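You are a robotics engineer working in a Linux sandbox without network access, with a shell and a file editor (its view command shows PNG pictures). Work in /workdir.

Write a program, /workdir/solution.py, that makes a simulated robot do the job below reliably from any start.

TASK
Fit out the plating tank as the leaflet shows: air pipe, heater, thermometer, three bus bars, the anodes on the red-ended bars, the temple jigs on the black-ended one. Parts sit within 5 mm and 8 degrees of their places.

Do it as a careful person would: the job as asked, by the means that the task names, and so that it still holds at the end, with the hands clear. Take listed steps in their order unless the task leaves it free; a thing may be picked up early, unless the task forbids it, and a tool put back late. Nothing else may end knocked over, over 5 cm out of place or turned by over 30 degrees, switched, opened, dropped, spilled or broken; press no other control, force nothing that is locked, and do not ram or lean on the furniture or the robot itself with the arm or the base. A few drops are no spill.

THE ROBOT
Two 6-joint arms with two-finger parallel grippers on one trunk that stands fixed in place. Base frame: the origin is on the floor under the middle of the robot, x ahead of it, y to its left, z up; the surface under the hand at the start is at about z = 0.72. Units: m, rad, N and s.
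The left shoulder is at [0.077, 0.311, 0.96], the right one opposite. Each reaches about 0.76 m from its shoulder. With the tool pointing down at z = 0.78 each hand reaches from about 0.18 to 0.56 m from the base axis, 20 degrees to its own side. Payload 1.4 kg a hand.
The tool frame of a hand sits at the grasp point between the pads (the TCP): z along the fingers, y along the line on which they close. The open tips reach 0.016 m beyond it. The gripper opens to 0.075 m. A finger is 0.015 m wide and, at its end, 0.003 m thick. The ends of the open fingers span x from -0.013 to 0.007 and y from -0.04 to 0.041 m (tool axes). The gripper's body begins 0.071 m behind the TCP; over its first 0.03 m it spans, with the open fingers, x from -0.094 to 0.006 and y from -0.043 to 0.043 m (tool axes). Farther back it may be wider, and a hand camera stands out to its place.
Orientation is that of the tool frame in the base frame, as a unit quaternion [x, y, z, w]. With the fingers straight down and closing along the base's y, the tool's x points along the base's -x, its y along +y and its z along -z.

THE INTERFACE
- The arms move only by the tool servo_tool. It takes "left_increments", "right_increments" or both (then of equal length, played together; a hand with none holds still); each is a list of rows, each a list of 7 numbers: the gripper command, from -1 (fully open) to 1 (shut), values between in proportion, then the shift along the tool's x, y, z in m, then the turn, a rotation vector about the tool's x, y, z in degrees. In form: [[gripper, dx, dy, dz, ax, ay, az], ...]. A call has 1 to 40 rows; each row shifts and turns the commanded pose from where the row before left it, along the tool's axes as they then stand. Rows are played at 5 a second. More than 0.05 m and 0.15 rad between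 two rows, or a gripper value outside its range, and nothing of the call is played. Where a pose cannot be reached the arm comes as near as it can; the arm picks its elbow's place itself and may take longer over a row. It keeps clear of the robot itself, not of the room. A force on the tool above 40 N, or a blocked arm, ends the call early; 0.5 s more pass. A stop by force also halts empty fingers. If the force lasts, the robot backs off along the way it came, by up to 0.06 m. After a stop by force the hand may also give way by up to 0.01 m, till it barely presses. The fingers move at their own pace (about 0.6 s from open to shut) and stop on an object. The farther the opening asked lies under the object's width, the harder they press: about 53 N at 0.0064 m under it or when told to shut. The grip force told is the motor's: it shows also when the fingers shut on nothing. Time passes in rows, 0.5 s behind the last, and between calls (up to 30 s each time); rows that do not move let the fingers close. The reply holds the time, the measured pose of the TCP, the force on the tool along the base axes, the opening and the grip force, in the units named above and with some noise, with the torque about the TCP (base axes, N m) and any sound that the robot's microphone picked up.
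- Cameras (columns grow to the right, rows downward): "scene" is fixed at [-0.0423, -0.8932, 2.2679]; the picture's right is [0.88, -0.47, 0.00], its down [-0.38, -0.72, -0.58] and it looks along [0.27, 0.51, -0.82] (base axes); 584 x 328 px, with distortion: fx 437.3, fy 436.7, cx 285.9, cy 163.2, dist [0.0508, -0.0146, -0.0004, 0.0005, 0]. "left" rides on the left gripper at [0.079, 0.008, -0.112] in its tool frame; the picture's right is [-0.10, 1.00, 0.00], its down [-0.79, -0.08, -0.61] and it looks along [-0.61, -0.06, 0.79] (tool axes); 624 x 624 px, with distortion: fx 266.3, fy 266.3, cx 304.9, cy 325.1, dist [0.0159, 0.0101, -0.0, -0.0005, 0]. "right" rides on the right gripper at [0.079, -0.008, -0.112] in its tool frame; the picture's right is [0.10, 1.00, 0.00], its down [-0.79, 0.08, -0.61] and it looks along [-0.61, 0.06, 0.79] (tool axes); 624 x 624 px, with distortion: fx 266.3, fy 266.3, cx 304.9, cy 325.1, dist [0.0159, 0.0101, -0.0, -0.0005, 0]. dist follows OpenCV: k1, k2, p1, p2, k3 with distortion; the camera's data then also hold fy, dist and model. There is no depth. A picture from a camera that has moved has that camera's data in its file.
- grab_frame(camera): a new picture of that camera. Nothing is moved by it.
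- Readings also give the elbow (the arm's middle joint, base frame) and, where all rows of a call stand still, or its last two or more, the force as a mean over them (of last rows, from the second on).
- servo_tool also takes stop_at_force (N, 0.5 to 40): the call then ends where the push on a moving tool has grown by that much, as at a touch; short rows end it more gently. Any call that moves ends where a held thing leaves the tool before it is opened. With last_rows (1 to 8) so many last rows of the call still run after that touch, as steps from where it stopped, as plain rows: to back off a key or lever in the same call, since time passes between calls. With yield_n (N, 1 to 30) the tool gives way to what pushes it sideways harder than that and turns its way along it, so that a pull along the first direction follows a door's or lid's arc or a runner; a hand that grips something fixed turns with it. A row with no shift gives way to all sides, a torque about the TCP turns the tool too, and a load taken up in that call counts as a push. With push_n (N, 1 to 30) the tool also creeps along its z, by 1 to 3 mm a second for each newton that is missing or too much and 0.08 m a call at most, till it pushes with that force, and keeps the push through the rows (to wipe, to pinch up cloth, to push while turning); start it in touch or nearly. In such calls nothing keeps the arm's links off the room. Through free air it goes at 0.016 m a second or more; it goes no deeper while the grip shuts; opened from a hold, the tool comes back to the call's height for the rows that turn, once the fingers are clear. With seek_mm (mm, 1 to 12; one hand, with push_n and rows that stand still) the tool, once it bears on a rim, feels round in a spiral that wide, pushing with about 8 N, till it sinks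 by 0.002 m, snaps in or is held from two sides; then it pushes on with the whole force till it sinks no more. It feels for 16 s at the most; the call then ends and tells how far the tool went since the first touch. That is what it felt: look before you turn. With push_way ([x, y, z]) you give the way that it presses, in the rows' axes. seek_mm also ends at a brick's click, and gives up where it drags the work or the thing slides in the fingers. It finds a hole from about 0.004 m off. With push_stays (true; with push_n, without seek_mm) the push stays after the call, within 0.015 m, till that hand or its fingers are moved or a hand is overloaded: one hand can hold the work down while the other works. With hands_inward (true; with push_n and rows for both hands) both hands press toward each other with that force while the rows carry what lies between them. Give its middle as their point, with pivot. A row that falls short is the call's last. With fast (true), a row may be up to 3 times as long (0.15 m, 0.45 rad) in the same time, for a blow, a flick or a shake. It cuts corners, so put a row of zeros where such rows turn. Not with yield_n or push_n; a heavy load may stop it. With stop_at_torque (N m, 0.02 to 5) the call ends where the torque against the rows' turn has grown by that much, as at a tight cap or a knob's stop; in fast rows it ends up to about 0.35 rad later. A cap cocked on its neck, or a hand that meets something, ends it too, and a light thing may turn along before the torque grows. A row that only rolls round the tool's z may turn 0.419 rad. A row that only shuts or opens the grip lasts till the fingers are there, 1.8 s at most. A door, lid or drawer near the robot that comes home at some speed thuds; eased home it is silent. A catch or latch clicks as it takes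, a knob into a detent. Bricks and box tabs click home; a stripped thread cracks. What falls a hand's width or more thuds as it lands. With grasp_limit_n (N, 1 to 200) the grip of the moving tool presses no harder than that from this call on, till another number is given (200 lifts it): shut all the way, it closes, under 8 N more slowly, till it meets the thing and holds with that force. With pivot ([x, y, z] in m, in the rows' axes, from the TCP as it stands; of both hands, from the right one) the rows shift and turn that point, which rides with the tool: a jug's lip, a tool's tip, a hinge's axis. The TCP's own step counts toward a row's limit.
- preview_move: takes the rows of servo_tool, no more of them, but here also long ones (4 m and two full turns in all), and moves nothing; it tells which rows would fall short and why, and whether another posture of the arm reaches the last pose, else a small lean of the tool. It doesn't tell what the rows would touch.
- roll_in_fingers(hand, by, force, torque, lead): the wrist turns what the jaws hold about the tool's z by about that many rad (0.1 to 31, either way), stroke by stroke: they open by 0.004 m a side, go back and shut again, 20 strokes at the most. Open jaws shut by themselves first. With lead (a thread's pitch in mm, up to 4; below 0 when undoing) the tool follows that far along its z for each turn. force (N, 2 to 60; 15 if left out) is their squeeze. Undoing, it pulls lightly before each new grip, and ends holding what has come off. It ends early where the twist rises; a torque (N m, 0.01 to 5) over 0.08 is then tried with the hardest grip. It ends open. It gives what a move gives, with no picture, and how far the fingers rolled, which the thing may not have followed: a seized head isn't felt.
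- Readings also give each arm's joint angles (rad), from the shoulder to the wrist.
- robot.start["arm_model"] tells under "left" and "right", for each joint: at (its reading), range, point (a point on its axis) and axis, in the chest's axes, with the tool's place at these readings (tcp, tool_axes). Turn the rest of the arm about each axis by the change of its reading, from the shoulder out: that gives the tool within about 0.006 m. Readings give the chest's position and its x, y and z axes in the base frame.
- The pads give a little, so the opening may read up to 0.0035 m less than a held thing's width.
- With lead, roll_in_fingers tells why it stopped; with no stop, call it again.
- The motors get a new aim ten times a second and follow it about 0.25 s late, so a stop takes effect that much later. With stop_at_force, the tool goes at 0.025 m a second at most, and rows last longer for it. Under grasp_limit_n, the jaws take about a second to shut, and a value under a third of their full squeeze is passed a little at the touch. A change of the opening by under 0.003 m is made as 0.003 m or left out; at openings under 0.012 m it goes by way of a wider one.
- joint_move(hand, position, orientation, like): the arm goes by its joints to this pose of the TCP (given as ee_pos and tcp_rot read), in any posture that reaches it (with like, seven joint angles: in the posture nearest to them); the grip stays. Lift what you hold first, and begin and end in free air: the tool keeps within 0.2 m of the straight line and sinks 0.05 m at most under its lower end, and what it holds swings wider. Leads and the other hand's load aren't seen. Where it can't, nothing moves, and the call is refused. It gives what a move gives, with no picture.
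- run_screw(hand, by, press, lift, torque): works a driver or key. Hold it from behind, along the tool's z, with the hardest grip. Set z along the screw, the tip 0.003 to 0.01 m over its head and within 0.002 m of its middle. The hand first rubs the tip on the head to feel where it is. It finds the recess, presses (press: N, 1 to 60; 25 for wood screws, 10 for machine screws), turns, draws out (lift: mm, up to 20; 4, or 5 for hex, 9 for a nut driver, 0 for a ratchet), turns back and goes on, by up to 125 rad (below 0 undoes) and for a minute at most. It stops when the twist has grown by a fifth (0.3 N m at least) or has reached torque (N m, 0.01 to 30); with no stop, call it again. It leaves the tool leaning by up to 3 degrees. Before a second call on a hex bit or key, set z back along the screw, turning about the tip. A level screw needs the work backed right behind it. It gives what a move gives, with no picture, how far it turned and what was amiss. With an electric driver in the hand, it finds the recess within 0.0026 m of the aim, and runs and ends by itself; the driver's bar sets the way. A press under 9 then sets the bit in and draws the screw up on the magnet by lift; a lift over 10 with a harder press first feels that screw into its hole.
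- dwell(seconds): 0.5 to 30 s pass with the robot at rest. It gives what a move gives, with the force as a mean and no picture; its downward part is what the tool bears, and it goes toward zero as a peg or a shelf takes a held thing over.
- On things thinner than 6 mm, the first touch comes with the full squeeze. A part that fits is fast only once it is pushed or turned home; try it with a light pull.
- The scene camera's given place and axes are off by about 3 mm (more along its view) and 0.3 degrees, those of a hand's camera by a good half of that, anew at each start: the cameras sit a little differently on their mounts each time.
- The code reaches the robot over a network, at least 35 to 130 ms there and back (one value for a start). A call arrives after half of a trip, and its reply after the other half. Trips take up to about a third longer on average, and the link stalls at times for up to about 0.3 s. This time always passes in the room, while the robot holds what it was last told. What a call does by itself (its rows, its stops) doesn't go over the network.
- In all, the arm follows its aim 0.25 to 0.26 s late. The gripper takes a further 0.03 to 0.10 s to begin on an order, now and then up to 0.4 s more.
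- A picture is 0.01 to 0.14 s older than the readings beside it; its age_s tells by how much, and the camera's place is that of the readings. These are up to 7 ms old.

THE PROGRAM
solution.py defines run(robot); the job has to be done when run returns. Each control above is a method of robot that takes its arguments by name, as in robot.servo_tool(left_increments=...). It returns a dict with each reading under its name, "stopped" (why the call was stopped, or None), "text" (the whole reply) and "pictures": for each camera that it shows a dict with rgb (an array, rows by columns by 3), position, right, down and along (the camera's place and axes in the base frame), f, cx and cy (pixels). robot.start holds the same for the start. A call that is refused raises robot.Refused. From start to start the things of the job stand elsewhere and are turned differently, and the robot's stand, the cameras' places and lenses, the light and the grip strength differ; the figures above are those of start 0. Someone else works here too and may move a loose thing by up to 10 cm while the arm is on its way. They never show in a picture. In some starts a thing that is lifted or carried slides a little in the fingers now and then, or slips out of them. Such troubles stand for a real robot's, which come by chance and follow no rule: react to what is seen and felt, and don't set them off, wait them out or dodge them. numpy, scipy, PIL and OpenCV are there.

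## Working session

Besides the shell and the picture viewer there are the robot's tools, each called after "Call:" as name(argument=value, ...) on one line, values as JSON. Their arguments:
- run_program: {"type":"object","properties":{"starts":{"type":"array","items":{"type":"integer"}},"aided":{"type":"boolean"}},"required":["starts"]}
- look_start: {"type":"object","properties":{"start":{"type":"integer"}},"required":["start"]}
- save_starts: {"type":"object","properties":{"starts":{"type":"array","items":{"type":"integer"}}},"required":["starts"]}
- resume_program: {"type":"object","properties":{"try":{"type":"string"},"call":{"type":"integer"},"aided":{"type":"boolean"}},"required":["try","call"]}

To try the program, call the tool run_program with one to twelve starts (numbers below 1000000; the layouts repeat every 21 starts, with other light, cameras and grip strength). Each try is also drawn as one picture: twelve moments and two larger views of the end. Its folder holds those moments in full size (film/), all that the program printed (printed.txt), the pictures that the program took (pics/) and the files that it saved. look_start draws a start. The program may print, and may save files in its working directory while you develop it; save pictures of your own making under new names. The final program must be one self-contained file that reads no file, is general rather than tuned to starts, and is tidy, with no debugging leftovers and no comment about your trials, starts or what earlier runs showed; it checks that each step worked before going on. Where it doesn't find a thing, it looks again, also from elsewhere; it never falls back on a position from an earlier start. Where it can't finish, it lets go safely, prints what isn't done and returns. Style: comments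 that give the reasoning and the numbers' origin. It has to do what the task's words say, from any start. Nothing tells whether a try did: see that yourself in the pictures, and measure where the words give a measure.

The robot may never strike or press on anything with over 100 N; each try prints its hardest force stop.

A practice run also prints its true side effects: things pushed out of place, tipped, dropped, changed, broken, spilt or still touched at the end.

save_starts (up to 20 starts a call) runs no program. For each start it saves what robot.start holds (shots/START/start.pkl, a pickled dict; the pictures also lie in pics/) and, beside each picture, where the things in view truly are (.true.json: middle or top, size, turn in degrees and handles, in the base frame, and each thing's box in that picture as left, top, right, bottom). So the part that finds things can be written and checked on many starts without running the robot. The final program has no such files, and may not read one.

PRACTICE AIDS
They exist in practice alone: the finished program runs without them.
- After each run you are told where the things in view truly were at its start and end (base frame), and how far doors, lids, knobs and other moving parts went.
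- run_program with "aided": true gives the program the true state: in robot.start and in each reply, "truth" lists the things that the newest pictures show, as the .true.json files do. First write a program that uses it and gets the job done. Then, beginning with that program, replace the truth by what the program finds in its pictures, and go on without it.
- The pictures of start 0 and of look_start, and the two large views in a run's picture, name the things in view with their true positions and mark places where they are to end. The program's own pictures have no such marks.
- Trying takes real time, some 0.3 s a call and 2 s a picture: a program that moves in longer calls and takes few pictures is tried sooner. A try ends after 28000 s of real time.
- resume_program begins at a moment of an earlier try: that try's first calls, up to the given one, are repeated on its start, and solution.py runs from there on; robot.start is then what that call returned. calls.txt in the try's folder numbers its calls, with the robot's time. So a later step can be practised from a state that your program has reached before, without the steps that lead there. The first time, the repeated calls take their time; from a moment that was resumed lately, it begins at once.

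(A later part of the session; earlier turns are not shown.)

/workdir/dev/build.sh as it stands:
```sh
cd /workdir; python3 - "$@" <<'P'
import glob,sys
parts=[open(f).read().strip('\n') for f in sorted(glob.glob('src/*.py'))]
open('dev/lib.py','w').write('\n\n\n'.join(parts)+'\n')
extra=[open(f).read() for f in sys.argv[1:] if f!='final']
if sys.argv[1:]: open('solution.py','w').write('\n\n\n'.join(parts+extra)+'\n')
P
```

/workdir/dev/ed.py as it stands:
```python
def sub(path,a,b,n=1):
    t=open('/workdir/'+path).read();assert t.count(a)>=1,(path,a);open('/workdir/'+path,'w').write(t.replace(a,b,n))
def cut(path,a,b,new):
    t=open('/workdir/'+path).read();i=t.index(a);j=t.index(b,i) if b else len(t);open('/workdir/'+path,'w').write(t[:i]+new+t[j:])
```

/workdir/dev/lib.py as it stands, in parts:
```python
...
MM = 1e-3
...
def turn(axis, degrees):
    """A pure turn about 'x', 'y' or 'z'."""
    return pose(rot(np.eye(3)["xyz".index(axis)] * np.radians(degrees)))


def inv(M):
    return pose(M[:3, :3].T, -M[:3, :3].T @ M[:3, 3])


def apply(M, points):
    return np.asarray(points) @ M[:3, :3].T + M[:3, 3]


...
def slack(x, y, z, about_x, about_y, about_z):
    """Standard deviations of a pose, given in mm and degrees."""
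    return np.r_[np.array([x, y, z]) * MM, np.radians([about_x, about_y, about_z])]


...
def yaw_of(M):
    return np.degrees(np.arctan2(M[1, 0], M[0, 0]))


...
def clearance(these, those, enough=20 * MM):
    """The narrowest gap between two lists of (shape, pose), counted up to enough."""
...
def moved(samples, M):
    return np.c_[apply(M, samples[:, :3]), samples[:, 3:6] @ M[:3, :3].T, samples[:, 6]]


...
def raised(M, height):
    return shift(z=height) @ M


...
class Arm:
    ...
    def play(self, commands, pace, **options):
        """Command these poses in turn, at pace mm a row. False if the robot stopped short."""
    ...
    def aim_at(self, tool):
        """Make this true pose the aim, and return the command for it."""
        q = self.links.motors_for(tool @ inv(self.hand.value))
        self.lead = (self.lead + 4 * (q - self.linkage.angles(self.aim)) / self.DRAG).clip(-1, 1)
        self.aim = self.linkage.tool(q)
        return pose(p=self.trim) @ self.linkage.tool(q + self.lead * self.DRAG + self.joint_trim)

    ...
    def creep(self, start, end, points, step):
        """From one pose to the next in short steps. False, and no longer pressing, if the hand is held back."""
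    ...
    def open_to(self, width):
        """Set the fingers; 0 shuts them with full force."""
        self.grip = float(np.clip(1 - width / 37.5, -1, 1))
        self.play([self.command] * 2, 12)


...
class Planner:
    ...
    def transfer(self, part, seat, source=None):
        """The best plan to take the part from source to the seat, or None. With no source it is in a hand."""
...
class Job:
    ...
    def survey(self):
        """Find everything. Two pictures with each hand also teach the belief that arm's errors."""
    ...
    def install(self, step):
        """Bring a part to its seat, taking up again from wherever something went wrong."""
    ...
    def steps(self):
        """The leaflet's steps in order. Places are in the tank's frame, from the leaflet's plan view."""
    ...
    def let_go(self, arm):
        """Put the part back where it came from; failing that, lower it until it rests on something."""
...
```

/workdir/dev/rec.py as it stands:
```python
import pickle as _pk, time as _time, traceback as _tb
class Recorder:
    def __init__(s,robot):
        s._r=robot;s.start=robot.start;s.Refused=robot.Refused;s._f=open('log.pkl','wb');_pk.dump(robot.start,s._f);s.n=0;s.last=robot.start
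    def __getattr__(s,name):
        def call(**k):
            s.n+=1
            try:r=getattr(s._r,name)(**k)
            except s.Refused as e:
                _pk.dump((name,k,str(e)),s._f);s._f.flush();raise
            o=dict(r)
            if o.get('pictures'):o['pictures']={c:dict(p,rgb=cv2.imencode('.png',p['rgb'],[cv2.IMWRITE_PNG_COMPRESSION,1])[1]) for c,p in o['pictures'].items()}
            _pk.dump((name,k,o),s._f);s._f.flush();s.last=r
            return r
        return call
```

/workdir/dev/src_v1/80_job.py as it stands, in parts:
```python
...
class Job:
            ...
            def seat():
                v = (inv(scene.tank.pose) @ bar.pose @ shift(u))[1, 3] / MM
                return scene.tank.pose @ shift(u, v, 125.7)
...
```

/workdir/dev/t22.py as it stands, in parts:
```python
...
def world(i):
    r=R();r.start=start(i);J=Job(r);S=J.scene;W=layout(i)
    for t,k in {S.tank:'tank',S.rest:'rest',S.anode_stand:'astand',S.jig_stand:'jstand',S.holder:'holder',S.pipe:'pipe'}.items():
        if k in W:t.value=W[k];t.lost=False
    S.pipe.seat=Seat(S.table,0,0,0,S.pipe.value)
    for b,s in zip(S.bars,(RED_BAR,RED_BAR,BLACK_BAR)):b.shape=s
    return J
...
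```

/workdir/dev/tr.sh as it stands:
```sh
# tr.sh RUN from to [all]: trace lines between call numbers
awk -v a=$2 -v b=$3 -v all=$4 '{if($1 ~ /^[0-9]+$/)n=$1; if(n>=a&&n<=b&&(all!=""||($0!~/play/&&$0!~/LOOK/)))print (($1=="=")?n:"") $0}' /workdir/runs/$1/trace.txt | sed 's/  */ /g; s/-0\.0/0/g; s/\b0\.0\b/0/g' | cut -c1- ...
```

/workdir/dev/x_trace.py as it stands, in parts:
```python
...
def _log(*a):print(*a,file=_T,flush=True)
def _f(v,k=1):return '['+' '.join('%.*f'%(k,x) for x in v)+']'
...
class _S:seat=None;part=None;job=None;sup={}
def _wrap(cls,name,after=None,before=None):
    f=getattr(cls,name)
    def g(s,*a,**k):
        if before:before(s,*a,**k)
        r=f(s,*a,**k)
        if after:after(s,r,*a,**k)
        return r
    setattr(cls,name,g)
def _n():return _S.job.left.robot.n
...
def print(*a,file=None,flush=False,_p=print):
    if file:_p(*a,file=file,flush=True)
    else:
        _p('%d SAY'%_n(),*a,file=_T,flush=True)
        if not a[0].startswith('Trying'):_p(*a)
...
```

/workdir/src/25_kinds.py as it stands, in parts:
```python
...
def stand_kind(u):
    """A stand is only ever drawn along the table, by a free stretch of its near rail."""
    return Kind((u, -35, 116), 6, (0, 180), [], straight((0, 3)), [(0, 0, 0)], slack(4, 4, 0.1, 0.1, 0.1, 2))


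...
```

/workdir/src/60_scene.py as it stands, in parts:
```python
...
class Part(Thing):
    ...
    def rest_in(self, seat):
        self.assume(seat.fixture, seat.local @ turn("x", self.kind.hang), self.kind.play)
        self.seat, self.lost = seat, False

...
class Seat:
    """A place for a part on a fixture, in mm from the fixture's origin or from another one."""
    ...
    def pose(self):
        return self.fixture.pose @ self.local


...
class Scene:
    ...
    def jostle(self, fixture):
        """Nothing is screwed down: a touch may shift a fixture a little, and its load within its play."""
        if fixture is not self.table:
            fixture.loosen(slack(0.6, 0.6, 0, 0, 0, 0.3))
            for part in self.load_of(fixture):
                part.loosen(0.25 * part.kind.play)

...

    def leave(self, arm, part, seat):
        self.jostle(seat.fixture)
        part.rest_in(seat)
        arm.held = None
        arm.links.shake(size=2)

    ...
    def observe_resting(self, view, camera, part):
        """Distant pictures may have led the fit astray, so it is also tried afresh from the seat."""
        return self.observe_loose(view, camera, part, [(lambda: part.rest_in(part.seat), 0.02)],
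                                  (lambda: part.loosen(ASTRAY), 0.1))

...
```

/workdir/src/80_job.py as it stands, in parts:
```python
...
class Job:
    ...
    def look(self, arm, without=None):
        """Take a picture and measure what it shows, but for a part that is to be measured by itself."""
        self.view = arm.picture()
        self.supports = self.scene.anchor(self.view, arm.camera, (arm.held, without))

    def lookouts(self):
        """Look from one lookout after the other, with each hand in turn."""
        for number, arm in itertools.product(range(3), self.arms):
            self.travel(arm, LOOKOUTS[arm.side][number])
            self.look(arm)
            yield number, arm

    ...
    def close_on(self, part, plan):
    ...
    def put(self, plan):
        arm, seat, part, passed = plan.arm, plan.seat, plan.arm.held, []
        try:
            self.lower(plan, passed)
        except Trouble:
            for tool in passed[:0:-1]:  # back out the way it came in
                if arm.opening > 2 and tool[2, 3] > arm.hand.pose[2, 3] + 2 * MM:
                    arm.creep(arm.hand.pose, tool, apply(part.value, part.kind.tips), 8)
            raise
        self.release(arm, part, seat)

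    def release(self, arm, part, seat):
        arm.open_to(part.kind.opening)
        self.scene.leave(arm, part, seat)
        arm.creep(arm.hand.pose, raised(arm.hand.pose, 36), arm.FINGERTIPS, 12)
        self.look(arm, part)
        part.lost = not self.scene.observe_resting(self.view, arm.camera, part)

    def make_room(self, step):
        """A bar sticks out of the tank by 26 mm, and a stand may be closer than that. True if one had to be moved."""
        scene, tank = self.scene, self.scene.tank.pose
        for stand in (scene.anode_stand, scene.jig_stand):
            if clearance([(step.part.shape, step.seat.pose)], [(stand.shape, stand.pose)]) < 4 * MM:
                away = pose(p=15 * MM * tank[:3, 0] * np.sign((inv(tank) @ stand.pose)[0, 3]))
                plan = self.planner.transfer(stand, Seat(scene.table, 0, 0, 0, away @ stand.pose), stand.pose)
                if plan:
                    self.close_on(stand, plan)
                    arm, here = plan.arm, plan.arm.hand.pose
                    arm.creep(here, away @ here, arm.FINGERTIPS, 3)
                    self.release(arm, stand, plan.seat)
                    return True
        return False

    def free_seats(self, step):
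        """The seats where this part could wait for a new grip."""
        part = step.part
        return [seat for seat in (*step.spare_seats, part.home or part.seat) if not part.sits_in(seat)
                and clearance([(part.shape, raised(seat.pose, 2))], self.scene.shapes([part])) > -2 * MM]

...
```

```bash
cd /workdir && bash dev/tr.sh 022_start22 296 335 all;  bash dev/tr.sh 022_start45 45 110
```

```text
 296 l play1 at [493 178 839] miss [0.2 0.2 -0.6] [-0.3 -0.5 -0.2] trim [-2.6 -0.1 -0.4] F [0 -1 2] w 21.6 
 297 l play2 at [493 179 838] miss [0.1 0.4 -1.4] [-0.2 -0.5 0.1] trim [-2.6 -0.1 -0.4] F [7 -2 4] w 5.7 
 298 l play1 at [492 180 839] miss [0.4 -1.6 0.7] [-0.2 -0.3 0.1] trim [-2.7 -0.3 0.2] F [9 -5 1] w 5.7 
 299 l play1 at [492 180 839] miss [0.1 -3.7 0.5] [-0.8 -0.4 -0.1] trim [-2.8 0.4 -0.1] F [9 -5 0] w 6.0 
 300 l play1 at [492 180 839] miss [-0.2 -3.4 0.4] [-0.9 -0.4 -0.1] trim [-2.9 1.6 -0.3] F [9 -6 -0] w 5.7 
 301 l play1 at [492 181 838] miss [-0.2 -3.2 0.2] [-1.3 -0.4 -0.1] trim [-2.9 2.8 -0.5] F [8 -6 0] w 5.7 
 302 l play1 at [492 181 839] miss [0 -2.7 0.7] [-1.3 -0.4 -0.1] trim [-2.8 4.0 -0.6] F [5 -6 -0] w 5.7 
 303 l play1 at [491 183 840] miss [0.2 -3.1 1.5] [-1.9 -0.5 -0.2] trim [-2.8 5.2 -1.0] F [8 -7 2] w 5.7 
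 304 l play1 at [491 184 839] miss [-0.2 -2.8 1.2] [-2.2 -0.5 -0.2] trim [-2.9 6.4 -1.6] F [8 -7 3] w 6.0 
 305 l play1 at [491 185 840] miss [-0.1 -3.6 1.7] [-2.9 -0.6 -0.2] trim [-2.9 7.6 -2.2] F [8 -8 3] w 5.7 
 306 l play1 at [490 186 840] miss [-0.3 -2.9 1.6] [-3.2 -0.7 -0.3] trim [-2.8 8.8 -2.9] F [8 -8 4] w 5.7 
 307 l play1 at [490 186 840] miss [-0.2 -2.7 1.3] [-3.2 -0.7 -0.2] trim [-2.7 10.0 -3.7] F [1 -8 3] w 5.7 
 308 l play1 at [490 186 839] miss [-0.7 -3.1 0.9] [-3.4 -0.6 -0.4] trim [-2.7 10.0 -4.3] F [8 -9 4] w 6.0 
 309 l play1 at [490 186 839] miss [-0.7 -5.5 0.4] [-4.2 -0.6 -0.4] trim [-2.4 10.0 -4.7] F [6 -9 4] w 6.0 
 310 l play1 at [490 186 838] miss [-0.6 -5.4 0.3] [-4.2 -0.6 -0.4] trim [-2.1 10.0 -5.0] F [6 -9 4] w 5.7 
 311 l play1 at [490 186 838] miss [-0.6 -5.4 0.2] [-4.2 -0.6 -0.4] trim [-1.9 10.0 -5.2] F [0 -8 4] w 5.7 
 312 l play1 at [490 186 838] miss [-0.6 -5.3 0.2] [-4.2 -0.6 -0.4] trim [-1.7 10.0 -5.4] F [0 -8 4] w 5.7 
 313 l play1 at [490 187 838] miss [-0.1 -7.4 0.1] [-4.4 -0.3 -0.4] trim [-1.5 10.0 -5.6] F [-6 -8 2] w 5.7 
 314 l play1 at [490 187 838] miss [-0.1 -7.3 0] [-4.4 -0.3 -0.4] trim [-1.5 10.0 -5.8] F [-6 -8 2] w 5.7 
 315 l play1 at [490 187 838] miss [0 -6.9 -0.1] [-4.3 -0.4 -0.3] trim [-1.5 10.0 -5.9] F [-2 -10 3] w 5.7 
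 316 l play1 at [490 187 838] miss [-0.1 -6.6 0] [-4.3 -0.4 -0.3] trim [-1.5 10.0 -6.0] F [-1 -9 4] w 5.7 
 317 l play2 at [491 202 835] miss [0.8 7.9 -2.9] [-1.1 -0.4 0] trim [-1.5 10.0 -6.0] F [-1 -1 2] w 21.9 
 318 l play1 at [491 210 838] miss [0 8.6 -6.3] [-0.2 -0.1 0.4] trim [-1.8 8.8 -4.9] F [7 -1 -3] w 21.9 
 319 l play1 at [490 210 839] miss [-0.2 8.5 -5.1] [-0.2 -0.1 0] trim [-1.8 7.6 -3.7] F [7 -1 -1] w 21.9 
 320 l play1 at [490 209 840] miss [-0.5 7.1 -4.7] [-0.2 -0.1 0] trim [-1.7 6.4 -2.5] F [1 -1 -3] w 21.9 
 321 l play1 at [490 209 841] miss [-0.3 6.8 -3.5] [-0.2 0 -0.2] trim [-1.5 5.2 -1.3] F [2 -0 -4] w 21.9 
 322 l play1 at [492 207 853] miss [1.2 5.0 -0.1] [-0.2 -0.3 -0.3] trim [-1.4 4.0 -0.1] F [-0 1 -3] w 21.9 
 323 l play1 at [493 205 863] miss [2.2 3.6 0.6] [-0.3 -0.5 -0.5] trim [-1.9 2.8 0] F [6 1 -2] w 21.9 
 324 l play1 at [490 205 871] miss [-0.1 3.3 -0.7] [-0.2 -0.4 -0.5] trim [-2.8 1.6 -0.3] F [2 -0 -3] w 21.9 
 326 LOOK l tank 0.67 anode 0.59 heate 0.82 bar r 0.59
326 = anode stand 0.66 grip[-21.8 -1.2 31.4][1.4 -1.2 0.4] true[0.7 0.6 -0.1] tilt 0
 327 l play1 at [490 206 880] miss [-0.4 1.8 -0.5] [0 -0.6 0] trim [-2.7 0.7 -0.3] F [1 0 -3] w 21.9 
 328 l play1 at [491 206 889] miss [0.2 1.3 -0.4] [0 -0.8 0.1] trim [-2.6 0 -0.1] F [1 0 -3] w 21.9 
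 329 l play1 at [490 205 899] miss [-0.4 1.1 -0.1] [0 -0.6 0] trim [-2.7 -0.5 0.1] F [1 -0 -3] w 21.9 
 330 l play1 at [490 205 908] miss [-0.1 0.4 -0.2] [-0.1 -0.8 0] trim [-2.6 -0.9 0.1] F [1 0 -3] w 21.9 
 331 l play1 at [492 204 918] miss [1.1 -0.2 0.9] [-0.1 -0.9 -0.1] trim [-2.6 -1.1 0.2] F [-0 0 -2] w 21.9 
 332 l play1 at [491 205 926] miss [0.3 0.1 -0.3] [0 -0.8 -0.1] trim [-3.1 -1.0 -0.2] F [1 -0 -3] w 21.9 
332 PICK anode stand left az 0 tilt 25 lean 0
 333 l play4 at [491 180 935] miss [0.4 1.0 1.1] [-0.2 0 -0.2] trim [0 0 0] F [-8 2 -2] w 21.9 
 335 LOOK l tank 0.75 anode 0.60 jig s 0.51 heate 0.79 bar r 0.57
335 = anode stand 0.77 grip[1.4 0.1 95.5][0 -0.4 -0.2] true[0.9 0.5 0] tilt 0
48 = air pipe 0.78 seat[-1.6 -2.0 138.3][0.3 0.6 -0.2] sd[0.3 0.5 0.4] grip[-0.9 2.5 0][0.4 0.1 0.2] true[0.2 0.7 -0.7] tilt 1
55 = air pipe 0.80 seat[-1.1 0.1 126.6][0.1 0.3 -0.4] sd[0.3 0.4 0.3] grip[-0.9 2.6 0][0.4 0.1 0.2] true[-0.4 0.1 -0.9] tilt 0
63 = air pipe 0.80 seat[-0.9 0.9 60.1][0 0.1 -0.4] sd[0.2 0.3 0.3] grip[-0.8 2.6 0][0.3 0 0.3] true[0.7 0.1 -0.4] tilt 0
69 SAY Trying again: the air pipe has fallen out of the hand.
72 FIND air pipe
74 FOUND air pipe [1.5 0.3 0.3][-0.2 -0.3 -0.7]
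74 PICK heater left az 70 tilt 40 lean 0
79 = heater 0.72 grip[-4.3 0.3 82.8][-0.1 0.5 0.6] true[-0.2 -0.3 0.1] tilt 0
82 = heater 0.64 grip[-4.5 -0.3 35.6][0 0.4 0.6] true[0 -0.5 0] tilt 0
92 = heater 0.73 grip[-0.4 1.0 -1.2][1.0 0 0.8] true[0 -0.4 0] tilt 0
100 = heater 0.67 grip[-1.0 -2.6 -2.2][0.4 0.1 0.2] true[0 -0.3 0.2] tilt 0
```

```bash
cd /workdir && python3 - <<'E'
import sys;sys.path.insert(0,'dev')
from ed import *
cut('src/80_job.py','        self.release(arm, part, seat)\n','    def free_seats','''        arm.open_to(part.kind.opening)
        self.scene.leave(arm, seat)
        arm.creep(arm.hand.pose, raised(arm.hand.pose, 36), arm.FINGERTIPS, 12)
        self.look(arm, part)
        part.lost = not self.scene.observe_resting(self.view, arm.camera, part)

    def make_room(self, step):
        """A bar sticks out of the tank by 26 mm, and a stand may be closer than that. True if one had to be moved."""
        scene, tank = self.scene, self.scene.tank.pose
        for stand in (scene.anode_stand, scene.jig_stand):
            if clearance([(step.part.shape, step.seat.pose)], [(stand.shape, stand.pose)]) < 3 * MM:
                away = MM * tank[:3, 0] * np.sign((inv(tank) @ stand.pose)[0, 3])
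                plan = self.planner.transfer(stand, Seat(scene.table, 0, 0, 0, pose(p=20 * away) @ stand.pose), stand.pose)
                if plan:
                    self.close_on(stand, plan)
                    # The soft arm gives about 24 mm before the stand's friction of some 7 N is overcome.
                    # That is taken back before the fingers open.
                    arm, here = plan.arm, plan.arm.hand.pose
                    arm.play([arm.aim_at(pose(p=way * away) @ here) for way in (42, 20)], 4)
                    arm.open_to(stand.kind.opening)
                    stand.lost = True
                    return True
        return False

''')
sub('src/60_scene.py','''    def leave(self, arm, part, seat):
        self.jostle(seat.fixture)
        part.rest_in(seat)
''','''    def leave(self, arm, seat):
        self.jostle(seat.fixture)
        arm.held.rest_in(seat)
''')
sub('src/80_job.py','''with each hand in turn."""
        for number, arm in itertools.product(range(3), self.arms):''','''with each hand in turn and the busy one first."""
        for number, arm in itertools.product(range(3), sorted(self.arms, key=lambda arm: arm is not self.busy)):''')
sub('src/25_kinds.py','slack(4, 4, 0.1, 0.1, 0.1, 2))','slack(2, 2, 0.1, 0.1, 0.1, 1))')
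E
for a in "22 1120 1155" "28 1215 1250" "29 850 880" "34 870 900" "34 955 985" "45 895 925"; do set -- $a; echo "== $a"; bash dev/tr.sh 022_start$1 $2 $3 | cut -c1-170; done
```

```text
== 22 1120 1155
1121 = anode 0.61 seat[0.4 -0.4 20.7][-0.2 0.1 0.2] sd[0.2 0.4 0.3] grip[-0.2 -0.2 -1.6][0 0.3 -0.1] true[0.1 -0.4 -4.8] tilt 2
1135 = anode 0.54 seat[-0.2 0.8 4.5][0.7 0.1 0.3] sd[0.2 0.4 0.3] grip[-0.2 -0.1 -1.6][0 0.3 -0.1] true[0.4 -0.3 -4.6] tilt 1
1150 SAY Trying again: the anode is held up on its way in.
1150 PUT anode tank u 49 v -49 lean 0
1153 = anode 0.72 seat[2.0 -0.1 118.0][-1.7 -0.2 -0.1] sd[0.3 0.5 0.5] grip[-0.2 0.2 1.4][1.3 0.1 0] true[1.2 -0.5 -1.0] tilt 2
== 28 1215 1250
1218 = anode 0.80 grip[1.1 0.8 0.4][0.7 -0.6 -0.2] true[-0.2 0.5 0.2] tilt 5
1222 = anode 0.74 grip[0.1 0.7 -0.3][0.6 -0.4 -0.4] true[-0.3 0.6 0.1] tilt 5
1239 = anode 0.70 grip[0 1.0 -0.5][0.6 -0.4 -0.5] true[0 0.7 -0.4] tilt 2
1239 PUT anode tank u -52 v -49 lean 0
1242 = anode 0.73 seat[1.3 -2.4 114.3][-3.1 0 -0.9] sd[0.3 0.6 0.3] grip[0.1 2.4 6.1][2.8 -0.1 -0.1] true[0.7 1.3 -0.1] tilt 4
1242 SAY Trying again: the anode has slid in the fingers.
1242 PUT anode tank u -52 v -48 lean 0
1245 = anode 0.70 seat[-2.3 0.6 112.9][-1.3 0.7 -0.1] sd[0.3 0.6 0.3] grip[0.1 2.5 6.1][2.8 -0.1 -0.1] true[0.8 1.1 -0.7] tilt 2
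== 29 850 880
853 = anode 0.84 seat[-0.2 2.2 0.4][-7.9 0.4 0.8] sd[0.2 1.0 0.3] grip[0.1 4.5 4.3][11.0 -0.1 0] true[0.8 -0.6 -0.3] tilt 7
866 SAY Trying again: the anode has slid in the fingers.
868 PUT anode tank u -51 v -48 lean 0
871 = anode 0.73 seat[-3.2 0.9 113.4][3.8 0.8 -0.4] sd[0.2 0.7 0.3] grip[0.1 2.7 3.8][5.3 0 0.2] true[0 -0.1 -0.6] tilt 4
871 SAY Trying again: the anode has slid in the fingers.
871 PUT anode tank u -51 v -48 lean 0
874 = anode 0.70 seat[0.1 -0.1 118.6][-1.3 0.2 -0.4] sd[0.2 0.6 0.3] grip[0.1 2.9 3.7][5.3 0.1 0.2] true[0.2 -0.1 -0.4] tilt 2
880 = anode 0.70 seat[0 2.9 106.6][-1.2 0 0] sd[0.2 0.5 0.2] grip[0.1 3.1 3.6][5.2 0.1 0.3] true[0.2 -0.6 -0.5] tilt 2
== 34 870 900
875 = anode 0.67 seat[-0.9 2.9 106.8][-0.9 0.1 0.5] sd[0.2 0.5 0.3] grip[-0.3 1.4 0][0.5 0.4 -0.2] true[2.3 2.3 -0.6] tilt 1
884 = anode 0.73 seat[0.1 3.4 37.9][-1.4 0 -0.1] sd[0.2 0.6 0.4] grip[-0.2 1.7 6.8][1.9 -0.1 -0.1] true[1.2 2.4 -0.7] tilt 2
892 SAY Trying again: the anode has slid in the fingers.
893 PUT anode tank u 49 v 49 lean 0
896 = anode 0.74 seat[2.0 -1.5 112.6][-1.7 -0.5 -0.2] sd[0.3 0.5 0.4] grip[-0.2 1.9 6.6][2.1 -0.1 0.2] true[1.3 2.3 -1.4] tilt 2
== 34 955 985
957 = anode 0.77 grip[0.3 1.2 -1.0][0.2 -0.6 0.1] true[0.7 1.5 0.3] tilt 4
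974 = anode 0.76 grip[0.3 1.5 -1.2][0.1 -0.6 0] true[1.2 2.2 0.5] tilt 1
974 PUT anode tank u -51 v 49 lean 4
977 = anode 0.74 seat[-1.2 -8.3 111.0][0.7 -0.1 -0.1] sd[0.3 0.7 0.3] grip[0.1 2.9 5.4][2.4 -0.1 -0.1] true[1.3 1.6 0.3] tilt 0
977 SAY Trying again: the anode has slid in the fingers.
977 PUT anode tank u -51 v 49 lean 4
980 = anode 0.75 seat[-2.3 -7.6 109.6][1.9 0.9 0.1] sd[0.3 0.6 0.3] grip[0.2 3.0 5.4][2.7 -0.1 -0.2] true[2.0 1.9 -0.4] tilt 1
== 45 895 925
896 = anode 0.76 grip[-1.7 0.5 0.7][0 0.2 0.2] true[-1.7 1.4 0.2] tilt 5
904 = anode 0.75 grip[0 -2.2 -6.7][-0.3 0 -0.1] true[-1.3 1.0 0] tilt 5
920 = anode 0.80 grip[0.1 -0.9 5.4][3.1 -0.2 -0.3] true[-0.5 -0.3 -0.7] tilt 4
920 SAY Trying again: the anode has slid in the fingers.
923 PUT anode anode stand u -37 v 35 lean 0
```

```bash
cd /workdir && bash dev/tr.sh 022_start45 890 923 all | cut -c1-170;  bash dev/tr.sh 022_start29 800 868 | cut -c1-170; bash dev/tr.sh 022_start34 1240 1300 | cut -c1-170
```

```text
 890 l play1 at [613 213 885] miss [1.5 2.1 0.6] [0.2 0.2 0.4] trim [-0.3 -4.0 1.5] F [-3 -1 2] w 33.5 
 891 l play1 at [612 212 880] miss [-0.2 0.8 0.3] [0.2 0.3 0.2] trim [-0.9 -4.8 1.3] F [0 0 3] w 33.5 
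 892 l play1 at [612 212 875] miss [-0.3 1.4 0] [0.2 0.3 0.3] trim [-0.8 -5.2 1.2] F [2 0 2] w 33.5 
 893 l play1 at [611 212 871] miss [-0.6 0.8 0.9] [0.2 0.2 0.2] trim [-0.6 -5.7 1.2] F [2 -0 3] w 33.5 
 894 l play1 at [612 211 866] miss [-0.1 0.2 1.0] [0.1 0.1 0.2] trim [-0.4 -6.0 0.8] F [1 0 3] w 33.5 
 896 LOOK l tank 0.73 anode 0.79
896 = anode 0.76 grip[-1.7 0.5 0.7][0 0.2 0.2] true[-1.7 1.4 0.2] tilt 5
 897 l play1 at [611 209 863] miss [-0.5 -1.4 -1.3] [0.2 0.1 0.1] trim [-0.7 -6.1 0.9] F [1 -0 3] w 33.5 
 898 l play1 at [610 210 863] miss [-0.9 -0.6 -1.6] [0.2 0.1 0.1] trim [-0.5 -5.6 1.5] F [-9 -0 -0] w 33.5 
 899 l play1 at [613 210 865] miss [2.0 -0.2 0.3] [0.1 -0.3 0.2] trim [-0.1 -5.3 2.1] F [-10 0 -0] w 33.5 
 900 l play1 at [614 210 865] miss [2.0 -0.5 0.3] [0.1 -0.3 0.2] trim [-0.9 -5.2 2.0] F [-3 -0 1] w 33.5 
 901 l play1 at [609 211 861] miss [-2.1 0.8 -4.2] [0.1 0.6 0.2] trim [-1.8 -5.1 1.9] F [9 -2 -1] w 33.5 
 902 l play2 at [609 211 860] miss [-2.6 0.3 -4.4] [0.2 0.5 0] trim [-1.8 -5.1 1.9] F [-4 -0 -0] w 17.6 
 904 LOOK l tank 0.72 anode 0.78
904 = anode 0.75 grip[0 -2.2 -6.7][-0.3 0 -0.1] true[-1.3 1.0 0] tilt 5
 905 l play1 at [608 211 862] miss [-0.2 -0.2 -2.2] [0 0.5 -0.1] trim [-0.6 -5.4 3.1] F [12 -1 0] w 17.6 
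 906 l play1 at [608 211 866] miss [-0.5 -0.5 -1.5] [0.2 0.5 -0.1] trim [-0.4 -5.3 4.0] F [12 -2 -4] w 17.6 
 907 l play1 at [609 211 873] miss [0.9 -0.9 1.2] [0 0.3 -0.3] trim [-0.1 -5.1 4.6] F [10 -0 -1] w 17.8 
 908 l play1 at [608 211 875] miss [0.2 -0.7 -1.1] [0 0.2 -0.4] trim [-0.4 -4.8 4.1] F [11 -2 -2] w 17.5 
 909 l play1 at [608 211 879] miss [-0.1 -0.9 0.2] [-0.3 0.3 -0.4] trim [-0.5 -4.5 4.5] F [0 0 -6] w 17.5 
 910 l play1 at [608 210 883] miss [-0.4 -1.9 0.3] [-0.3 0.2 -0.4] trim [-0.4 -4.1 4.5] F [1 -1 -6] w 17.5 
 911 l play1 at [608 210 885] miss [-0.5 -1.0 -0.4] [-0.4 0.2 -0.3] trim [-0.2 -3.3 4.3] F [2 -1 -6] w 17.5 
 912 l play1 at [610 210 896] miss [0.5 -1.0 -1.3] [-0.4 0.3 -0.3] trim [0 -2.8 4.5] F [1 0 -6] w 17.5 
 913 l play1 at [610 211 910] miss [0.5 -0.4 1.1] [-0.3 0.2 -0.3] trim [-0.1 -2.4 5.0] F [1 -1 -5] w 17.5 
 914 l play1 at [609 212 921] miss [-0.6 0.9 0.5] [-0.4 0.5 -0.2] trim [-0.3 -2.2 4.6] F [0 -0 -6] w 17.5 
 915 l play1 at [609 211 932] miss [-0.3 0 0.7] [-0.4 0.5 -0.3] trim [0.1 -2.4 4.4] F [0 -1 -5] w 17.5 
 916 l play1 at [610 210 945] miss [-0.2 -1.0 2.3] [-0.5 0.2 -0.3] trim [0.3 -2.4 4.1] F [-2 1 -6] w 17.5 
 917 l play1 at [610 211 955] miss [0.1 0.2 0.5] [-0.4 0.2 -0.3] trim [0.4 -1.9 3.2] F [-8 0 -5] w 17.5 
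 918 l play1 at [610 210 965] miss [-0.6 -0.4 -0.7] [-0.5 0.1 -0.3] trim [0.4 -1.9 3.0] F [-7 0 -6] w 17.5 
 920 LOOK l tank 0.75 anode 0.90 jig s 0.67
920 = anode 0.80 grip[0.1 -0.9 5.4][3.1 -0.2 -0.3] true[-0.5 -0.3 -0.7] tilt 4
920 SAY Trying again: the anode has slid in the fingers.
 921 l play1 at [611 213 974] miss [1.0 1.6 1.3] [0.1 0.5 0.2] trim [0.5 -2.0 3.6] F [-12 -1 -4] w 17.5 
 922 l play1 at [609 212 981] miss [-0.8 1.0 0.7] [0 0.7 0.1] trim [0.2 -2.7 3.0] F [-12 0 -6] w 17.5 
 923 l play1 at [610 212 988] miss [0.1 0.9 -0.5] [0 0.6 0.2] trim [0.5 -3.1 2.8] F [1 -1 -1] w 17.5 
923 PUT anode anode stand u -37 v 35 lean 0
814 = anode 0.72 grip[0.3 0.9 -1.4][0 -0.6 0.1] true[-2.0 0.1 0] tilt 1
814 PUT anode tank u -51 v -48 lean 0
817 = anode 0.69 seat[0.1 -0.2 120.7][-1.3 0 -0.3] sd[0.2 0.5 0.3] grip[0.2 1.3 -1.7][0.1 -0.6 -0.1] true[-0.6 0 0.4] tilt 2
823 = anode 0.76 seat[1.5 3.6 106.0][-0.7 -0.2 -0.3] sd[0.2 0.5 0.2] grip[0.3 1.5 -1.8][0 -0.5 -0.1] true[-0.5 0 0.1] tilt 1
832 = anode 0.66 seat[0.5 2.8 43.9][-0.2 -0.4 -0.4] sd[0.2 0.4 0.2] grip[0.3 1.7 -1.8][-0.1 -0.5 -0.1] true[-0.1 0.2 0.2] tilt 1
840 = anode 0.70 seat[-2.4 -0.2 20.9][-1.5 -0.2 0.1] sd[0.2 0.6 0.3] grip[0.3 2.0 -2.6][1.1 -0.6 -0.1] true[1.3 -0.3 -0.7] tilt 1
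853 = anode 0.84 seat[-0.2 2.2 0.4][-7.9 0.4 0.8] sd[0.2 1.0 0.3] grip[0.1 4.5 4.3][11.0 -0.1 0] true[0.8 -0.6 -0.3] tilt 7
866 SAY Trying again: the anode has slid in the fingers.
868 PUT anode tank u -51 v -48 lean 0
1240 = anode 0.77 seat[-0.9 3.4 106.6][-0.5 0.2 0.1] sd[0.2 0.5 0.3] grip[0.1 -0.3 -3.6][0 0 -0.2] true[1.2 1.7 -0.3] tilt 1
1249 = anode 0.72 seat[0.4 4.4 43.9][-0.3 0 0.2] sd[0.2 0.4 0.2] grip[0.1 -0.3 -3.6][0 0 -0.3] true[1.2 2.2 -0.6] tilt 0
1256 = anode 0.64 seat[-1.0 -0.3 20.6][-0.5 0.5 0.4] sd[0.2 0.4 0.2] grip[0.1 -0.3 -3.6][0 0 -0.4] true[0.9 2.4 -0.3] tilt 1
1266 = anode 0.76 seat[0.1 0.7 0.4][0.2 0.7 0.5] sd[0.2 0.4 0.2] grip[0.1 -0.3 -3.6][0 0 -0.3] true[0.5 1.6 -0.2] tilt 1
1273 = anode 0.63 seat[0.3 0 0.1][-3.8 0 0] sd[0.3 0.5 0.3] grip[3.3 0.6 31.2][5.0 0.3 0.3] true[0.5 1.9 0.2] tilt 5
1276 PICK jig right az 90 tilt 31 lean 0
1280 = jig 0.17 UNSEEN grip[0.9 -3.9 66.3][-0.3 0.3 0.1] true[70.1 -0.3 -0.6] tilt 3
1280 SAY Trying again: the jig is not where it was.
1280 FIND jig stand
1292 PICK jig right az 90 tilt 31 lean 0
1296 = jig 0.80 grip[-10.9 -3.4 65.5][1.1 0.4 -0.4] true[2.3 2.5 -2.5] tilt 3
1299 = jig 0.79 grip[-2.2 -3.9 36.4][0.3 0.4 0.4] true[1.4 2.6 -1.3] tilt 3
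```

```bash
cd /workdir && cat > dev/x_drop2.py <<'E'
class _D:at=None;count=collections.Counter();rng=None;mode=None;arm=None;info=None;known=[]
def _take(sc,r,arm,part,skew):
    _D.at=None
    if part.name in _D.mode and _D.count[part]<_D.mode[part.name]:
        lo,hi={'air pipe':(5,50),'heater':(16,50),'thermometer':(16,50),'bus bar':(5,42),'anode':(8,56),'jig':(8,60)}[part.name]
        _D.at=_D.clock+_D.rng.uniform(lo,hi);_D.arm=arm
_wrap(Scene,'take',_take)
def _leave(sc,*a):_D.at=None
_wrap(Scene,'leave',before=_leave)
_get=Recorder.__getattr__
def _getattr(s,name):
    f=_get(s,name)
    def call(**k):
        arm=_D.arm
        if name=='servo_tool' and _D.at and arm.held and arm.grip==1 and arm.side+'_increments' in k:
            rows=[list(r) for r in k[arm.side+'_increments']];i=max(0,int((_D.at-_D.clock)/0.2))
            if i<len(rows)+3 and len(rows)<36:
                i=min(i,len(rows)-1);p=arm.held
                while len(rows)<i+5:rows.append([1.,0,0,0,0,0,0])
                for r in rows[i:i+2]:r[0]=1-(p.kind.width+7)/37.5
                k=dict(k);k[arm.side+'_increments']=rows;_D.at=None;_D.count[p]+=1
                ref=_S.seat if _S.seat and (len(rows)<7 or i>len(rows)/2) else p.seat
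                _D.info=(p,'%s n%d row %d/%d %s%s'%(p.name,s.n,i,len(rows),'to' if ref is _S.seat else 'from',_f((inv(ref.pose)@p.pose)[:3,3]/MM,0)),ref.pose)
                _log('%d DROP %s'%(s.n,_D.info[1]))
        r=f(**k);_D.clock=r.get('clock',getattr(_D,'clock',0))
        return r
    return call
Recorder.__getattr__=_getattr
_find=Job.find_part
def _fp(s,step):
    try:_find(s,step)
    finally:
        if _D.info and _D.info[0] is step.part:
            p,txt,ref=_D.info;_D.info=None
            T=list(s.left.robot.last.get('truth',[]))+s.left.robot.grab_frame(camera='scene').get('truth',[])
            known=[apply(t.pose,t.shape.centre) for t in s.scene.things if t.located and t.name==p.name and t is not p]+_D.known
            T=[t for t in T if p.name in t['name'] and 'stand' not in t['name'] and 'holder' not in t['name'] and all(np.linalg.norm(k-t['centre'])>.008 for k in known)]
            c=apply(ref,p.shape.centre);t=min(T,key=lambda t:np.linalg.norm(c-t['centre'])) if T else None
            if t and p.lost:_D.known=_D.known+[np.array(t['centre'])]
            _log('%d FELL'%_n(),txt,'->',t and _f(ref[:3,:3].T@(t['centre']-c)/MM,0)+' yaw %d tilt %d z %.3f'%(t['yaw']-yaw_of(ref),t['tilt'],t['centre'][2]),
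                 'LOST' if p.lost else 'found err '+(_f((t['centre']-apply(p.pose,p.shape.centre))/MM,0) if t else '?')+' tilt %.0f'%np.degrees(np.arccos(p.pose[2,2].clip(-1,1))))
Job.find_part=_fp
_install=Job.install
def _inst(s,step):
    if getattr(step.part,'gone',False):return
    try:_install(s,step)
    except Stuck as e:
        _log('%d GONE %s: %s'%(_n(),step.name,e));step.part.gone=True
        if s.busy.held:s.let_go(s.busy)
        step.part.lost=True
        if step.part.name=='bus bar' and 'anode' in _D.mode:raise
Job.install=_inst
def _fit(s):
    st=s.left.robot.start;seed=int(abs(st['right_ee_pos'][0])*1e5)+int(st['pictures']['left']['f']*100)
    _D.rng=np.random.default_rng(seed);_D.mode=_MODE
    s.survey();steps=s.steps()
    for step in steps[:_LAST]:s.install(step)
Job.fit_out=_fit
E
cat > dev/x_hooks.py <<'E'
_MODE={'anode':2,'jig':2};_LAST=12
E
cat > dev/x_early.py <<'E'
_MODE={'air pipe':2,'heater':2,'thermometer':2,'bus bar':2};_LAST=6
E
bash dev/build.sh dev/rec.py dev/x_trace.py dev/x_run.py dev/x_drop2.py dev/x_hooks.py && python3 -c "import solution" && python3 - <<'E'
import sys;sys.path.insert(0,'dev')
from t22 import *
J=world(0);print(np.degrees(J.left.linkage.limits).round(),np.degrees(J.right.linkage.limits).round(),J.left.linkage.lengths,J.left.linkage.wrist)
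E
rm -rf runs/00[3-9]* runs/01[0-6]*
```

```text
[[-173. -178.  -12.  -74.  -88. -118.]
 [ 148.   28.  161.  102.   88.  118.]] [[-148. -178.  -12.  -74.  -88. -118.]
 [ 173.   28.  161.  102.   88.  118.]] [0.01999725 0.26402004 0.25227592 0.07403627] [-4.40463434e-02  6.24317852e-06 -1.66319469e-01]
```

Call:
run_program(starts=[55,49,23,46], aided=true)

```text
start 55: the program ran to its end; ended at 2405 s after 2232 calls; force stops 0; side effects: none; picture: runs/023_start55/film.png
truly, at the start (base frame, m): plating tank middle [0.539, -0.075, 0.779], turned -93.0 degrees; air pipe middle [0.385, -0.382, 0.797], turned -82.0 degrees; rod heater middle [0.349, 0.229, 0.799], turned -87.0 degrees; stem thermometer middle [0.352, 0.179, 0.795], turned -87.0 degrees; red-ended bus bar middle [0.373, -0.037, 0.74], turned -95.0 degrees; black-ended bus bar middle [0.343, -0.034, 0.74], turned -95.0 degrees; red-ended bus bar middle [0.403, -0.039, 0.74], turned -95.0 degrees; nickel anode middle [0.502, 0.25, 0.805], turned -69.0 degrees; nickel anode middle [0.529, 0.181, 0.805], turned -69.0 degrees; nickel anode middle [0.567, 0.276, 0.805], turned -69.0 degrees; nickel anode middle [0.594, 0.207, 0.805], turned -69.0 degrees; temple jig middle [0.504, -0.309, 0.805], turned -88.0 degrees; temple jig middle [0.574, -0.308, 0.805], turned -88.0 degrees; bar rest middle [0.373, -0.037, 0.729], turned -95.0 degrees; heater holder middle [0.351, 0.204, 0.772], turned -87.0 degrees; jig stand middle [0.539, -0.309, 0.78], turned -88.0 degrees
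truly, at the end (base frame, m): plating tank middle [0.539, -0.075, 0.779], turned -93.0 degrees; air pipe middle [0.538, -0.06, 0.805], turned -93.0 degrees; rod heater middle [0.571, 0.034, 0.813], turned -92.0 degrees; stem thermometer middle [0.561, -0.188, 0.809], turned -93.0 degrees; red-ended bus bar middle [0.491, -0.072, 0.838], turned -93.0 degrees; black-ended bus bar middle [0.54, -0.075, 0.838], turned -93.0 degrees; red-ended bus bar middle [0.588, -0.077, 0.838], turned -93.0 degrees; nickel anode middle [0.59, -0.027, 0.813], turned -93.0 degrees; nickel anode middle [0.509, -0.025, 0.786], turned -91.0 degrees; nickel anode middle [0.497, -0.049, 0.784], turned -92.0 degrees; nickel anode middle [0.488, -0.122, 0.813], turned -93.0 degrees; temple jig middle [0.548, -0.123, 0.788], turned -101.0 degrees; temple jig middle [0.565, -0.311, 0.805], turned -86.0 degrees; heater holder middle [0.351, 0.204, 0.772], turned -87.0 degrees; jig stand middle [0.53, -0.314, 0.78], turned -86.0 degrees; anode stand middle [0.547, 0.228, 0.78], turned -68.0 degrees
Not done: far right anode, near left anode, right jig, left jig.
worst 111.0 mm; moved plati 0/0, heate 0/0, jig s 10/2; calls 2232

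start 49: the program ran to its end; ended at 2533 s after 2127 calls; force stops 0; side effects: none; picture: runs/023_start49/film.png
truly, at the start (base frame, m): plating tank middle [0.593, -0.086, 0.779], turned -90.0 degrees; air pipe middle [0.43, -0.398, 0.797], turned -91.0 degrees; rod heater middle [0.394, 0.23, 0.799], turned -104.0 degrees; stem thermometer middle [0.382, 0.181, 0.795], turned -104.0 degrees; red-ended bus bar middle [0.383, -0.06, 0.74], turned -101.0 degrees; black-ended bus bar middle [0.354, -0.054, 0.74], turned -101.0 degrees; red-ended bus bar middle [0.412, -0.066, 0.74], turned -101.0 degrees; nickel anode middle [0.503, 0.203, 0.805], turned -93.0 degrees; nickel anode middle [0.499, 0.129, 0.805], turned -93.0 degrees; nickel anode middle [0.573, 0.2, 0.805], turned -93.0 degrees; nickel anode middle [0.569, 0.126, 0.805], turned -93.0 degrees; temple jig middle [0.511, -0.319, 0.805], turned -89.0 degrees; temple jig middle [0.581, -0.317, 0.805], turned -89.0 degrees; bar rest middle [0.383, -0.06, 0.729], turned -101.0 degrees; jig stand middle [0.546, -0.318, 0.78], turned -89.0 degrees; heater holder middle [0.388, 0.206, 0.772], turned -104.0 degrees
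truly, at the end (base frame, m): plating tank middle [0.593, -0.086, 0.779], turned -90.0 degrees; air pipe middle [0.59, -0.07, 0.805], turned -89.0 degrees; rod heater middle [0.619, 0.026, 0.813], turned -94.0 degrees; stem thermometer middle [0.619, -0.197, 0.809], turned -90.0 degrees; red-ended bus bar middle [0.544, -0.088, 0.838], turned -90.0 degrees; black-ended bus bar middle [0.592, -0.087, 0.838], turned -90.0 degrees; red-ended bus bar middle [0.64, -0.086, 0.838], turned -89.0 degrees; nickel anode middle [0.544, -0.04, 0.813], turned -90.0 degrees; nickel anode middle [0.607, -0.011, 0.792], turned -96.0 degrees; nickel anode middle [0.483, -0.035, 0.776], turned -90.0 degrees; nickel anode middle [0.567, 0.125, 0.805], turned -93.0 degrees; temple jig middle [0.592, -0.158, 0.813], turned -92.0 degrees; temple jig middle [0.586, -0.085, 0.854], turned -2.0 degrees; heater holder middle [0.388, 0.206, 0.772], turned -103.0 degrees; jig stand middle [0.538, -0.355, 0.78], turned -91.0 degrees; anode stand middle [0.534, 0.164, 0.78], turned -93.0 degrees
Not done: far right anode, far left anode, near right anode, left jig.
worst 130.9 mm; moved plati 0/0, heate 0/1, jig s 38/-2; calls 2127

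start 23: the program ran to its end; ended at 1760 s after 1563 calls; force stops 0; side effects: pt anode was dropped, not set down; pt anode was dropped, not set down; pt anode was dropped, not set down; picture: runs/023_start23/film.png
truly, at the start (base frame, m): plating tank middle [0.568, -0.096, 0.779], turned -85.0 degrees; air pipe middle [0.369, -0.376, 0.797], turned -85.0 degrees; rod heater middle [0.378, 0.228, 0.799], turned -61.0 degrees; stem thermometer middle [0.402, 0.184, 0.795], turned -61.0 degrees; red-ended bus bar middle [0.38, -0.095, 0.74], turned -95.0 degrees; black-ended bus bar middle [0.35, -0.092, 0.74], turned -95.0 degrees; red-ended bus bar middle [0.41, -0.098, 0.74], turned -95.0 degrees; nickel anode middle [0.494, 0.211, 0.805], turned -80.0 degrees; nickel anode middle [0.506, 0.138, 0.805], turned -80.0 degrees; nickel anode middle [0.563, 0.223, 0.805], turned -80.0 degrees; nickel anode middle [0.575, 0.15, 0.805], turned -80.0 degrees; temple jig middle [0.495, -0.331, 0.805], turned -99.0 degrees; temple jig middle [0.564, -0.342, 0.805], turned -99.0 degrees; bar rest middle [0.38, -0.095, 0.729], turned -95.0 degrees; jig stand middle [0.53, -0.337, 0.78], turned -99.0 degrees; heater holder middle [0.39, 0.206, 0.772], turned -61.0 degrees
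truly, at the end (base frame, m): plating tank middle [0.568, -0.096, 0.779], turned -85.0 degrees; air pipe middle [0.565, -0.079, 0.809], turned -90.0 degrees; rod heater middle [0.584, 0.018, 0.813], turned -85.0 degrees; stem thermometer middle [0.605, -0.204, 0.809], turned -85.0 degrees; red-ended bus bar middle [0.519, -0.1, 0.838], turned -85.0 degrees; black-ended bus bar middle [0.567, -0.097, 0.838], turned -85.0 degrees; red-ended bus bar middle [0.615, -0.094, 0.838], turned -85.0 degrees; nickel anode middle [0.59, -0.079, 0.752], turned -126.0 degrees; nickel anode middle [0.63, -0.144, 0.789], turned -101.0 degrees; nickel anode middle [0.656, 0.172, 0.73], turned -176.0 degrees; nickel anode middle [0.543, -0.08, 0.754], turned -170.0 degrees; temple jig middle [0.573, -0.163, 0.813], turned -84.0 degrees; temple jig middle [0.561, -0.036, 0.813], turned -85.0 degrees; heater holder middle [0.39, 0.205, 0.772], turned -61.0 degrees; jig stand middle [0.53, -0.337, 0.78], turned -99.0 degrees; anode stand middle [0.533, 0.181, 0.78], turned -80.0 degrees
Not done: far right anode, far left anode, near right anode, near left anode.
worst 93.1 mm; moved plati 0/0, heate 1/0, jig s 0/0; calls 1563

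start 46: the program ran to its end; ended at 1808 s after 1565 calls; force stops 0; side effects: none; picture: runs/023_start46/film.png
truly, at the start (base frame, m): plating tank middle [0.566, -0.066, 0.779], turned -97.0 degrees; air pipe middle [0.395, -0.367, 0.797], turned -91.0 degrees; rod heater middle [0.373, 0.26, 0.799], turned -75.0 degrees; stem thermometer middle [0.386, 0.211, 0.795], turned -75.0 degrees; red-ended bus bar middle [0.367, -0.078, 0.74], turned -94.0 degrees; black-ended bus bar middle [0.337, -0.075, 0.74], turned -94.0 degrees; red-ended bus bar middle [0.396, -0.08, 0.74], turned -94.0 degrees; nickel anode middle [0.528, 0.234, 0.805], turned -77.0 degrees; nickel anode middle [0.544, 0.162, 0.805], turned -77.0 degrees; nickel anode middle [0.596, 0.249, 0.805], turned -77.0 degrees; nickel anode middle [0.612, 0.177, 0.805], turned -77.0 degrees; temple jig middle [0.473, -0.366, 0.805], turned -94.0 degrees; temple jig middle [0.543, -0.371, 0.805], turned -94.0 degrees; bar rest middle [0.367, -0.078, 0.729], turned -94.0 degrees; heater holder middle [0.379, 0.235, 0.772], turned -75.0 degrees; jig stand middle [0.508, -0.369, 0.78], turned -94.0 degrees
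truly, at the end (base frame, m): plating tank middle [0.566, -0.066, 0.779], turned -97.0 degrees; air pipe middle [0.565, -0.044, 0.809], turned -100.0 degrees; rod heater middle [0.606, 0.042, 0.813], turned -96.0 degrees; stem thermometer middle [0.58, -0.179, 0.809], turned -97.0 degrees; red-ended bus bar middle [0.518, -0.06, 0.838], turned -97.0 degrees; black-ended bus bar middle [0.566, -0.064, 0.838], turned -97.0 degrees; red-ended bus bar middle [0.614, -0.069, 0.838], turned -97.0 degrees; nickel anode middle [0.619, -0.021, 0.813], turned -97.0 degrees; nickel anode middle [0.583, -0.103, 0.766], turned -96.0 degrees; nickel anode middle [0.524, -0.009, 0.824], turned -96.0 degrees; nickel anode middle [0.512, -0.109, 0.813], turned -97.0 degrees; temple jig middle [0.489, -0.372, 0.74], turned -112.0 degrees; temple jig middle [0.572, -0.004, 0.813], turned -97.0 degrees; heater holder middle [0.379, 0.235, 0.772], turned -75.0 degrees; jig stand middle [0.508, -0.369, 0.78], turned -94.0 degrees; anode stand middle [0.569, 0.205, 0.78], turned -77.0 degrees
Not done: far right anode, right jig.
worst 122.3 mm; moved plati 0/0, heate 0/0, jig s 0/0; calls 1565
```

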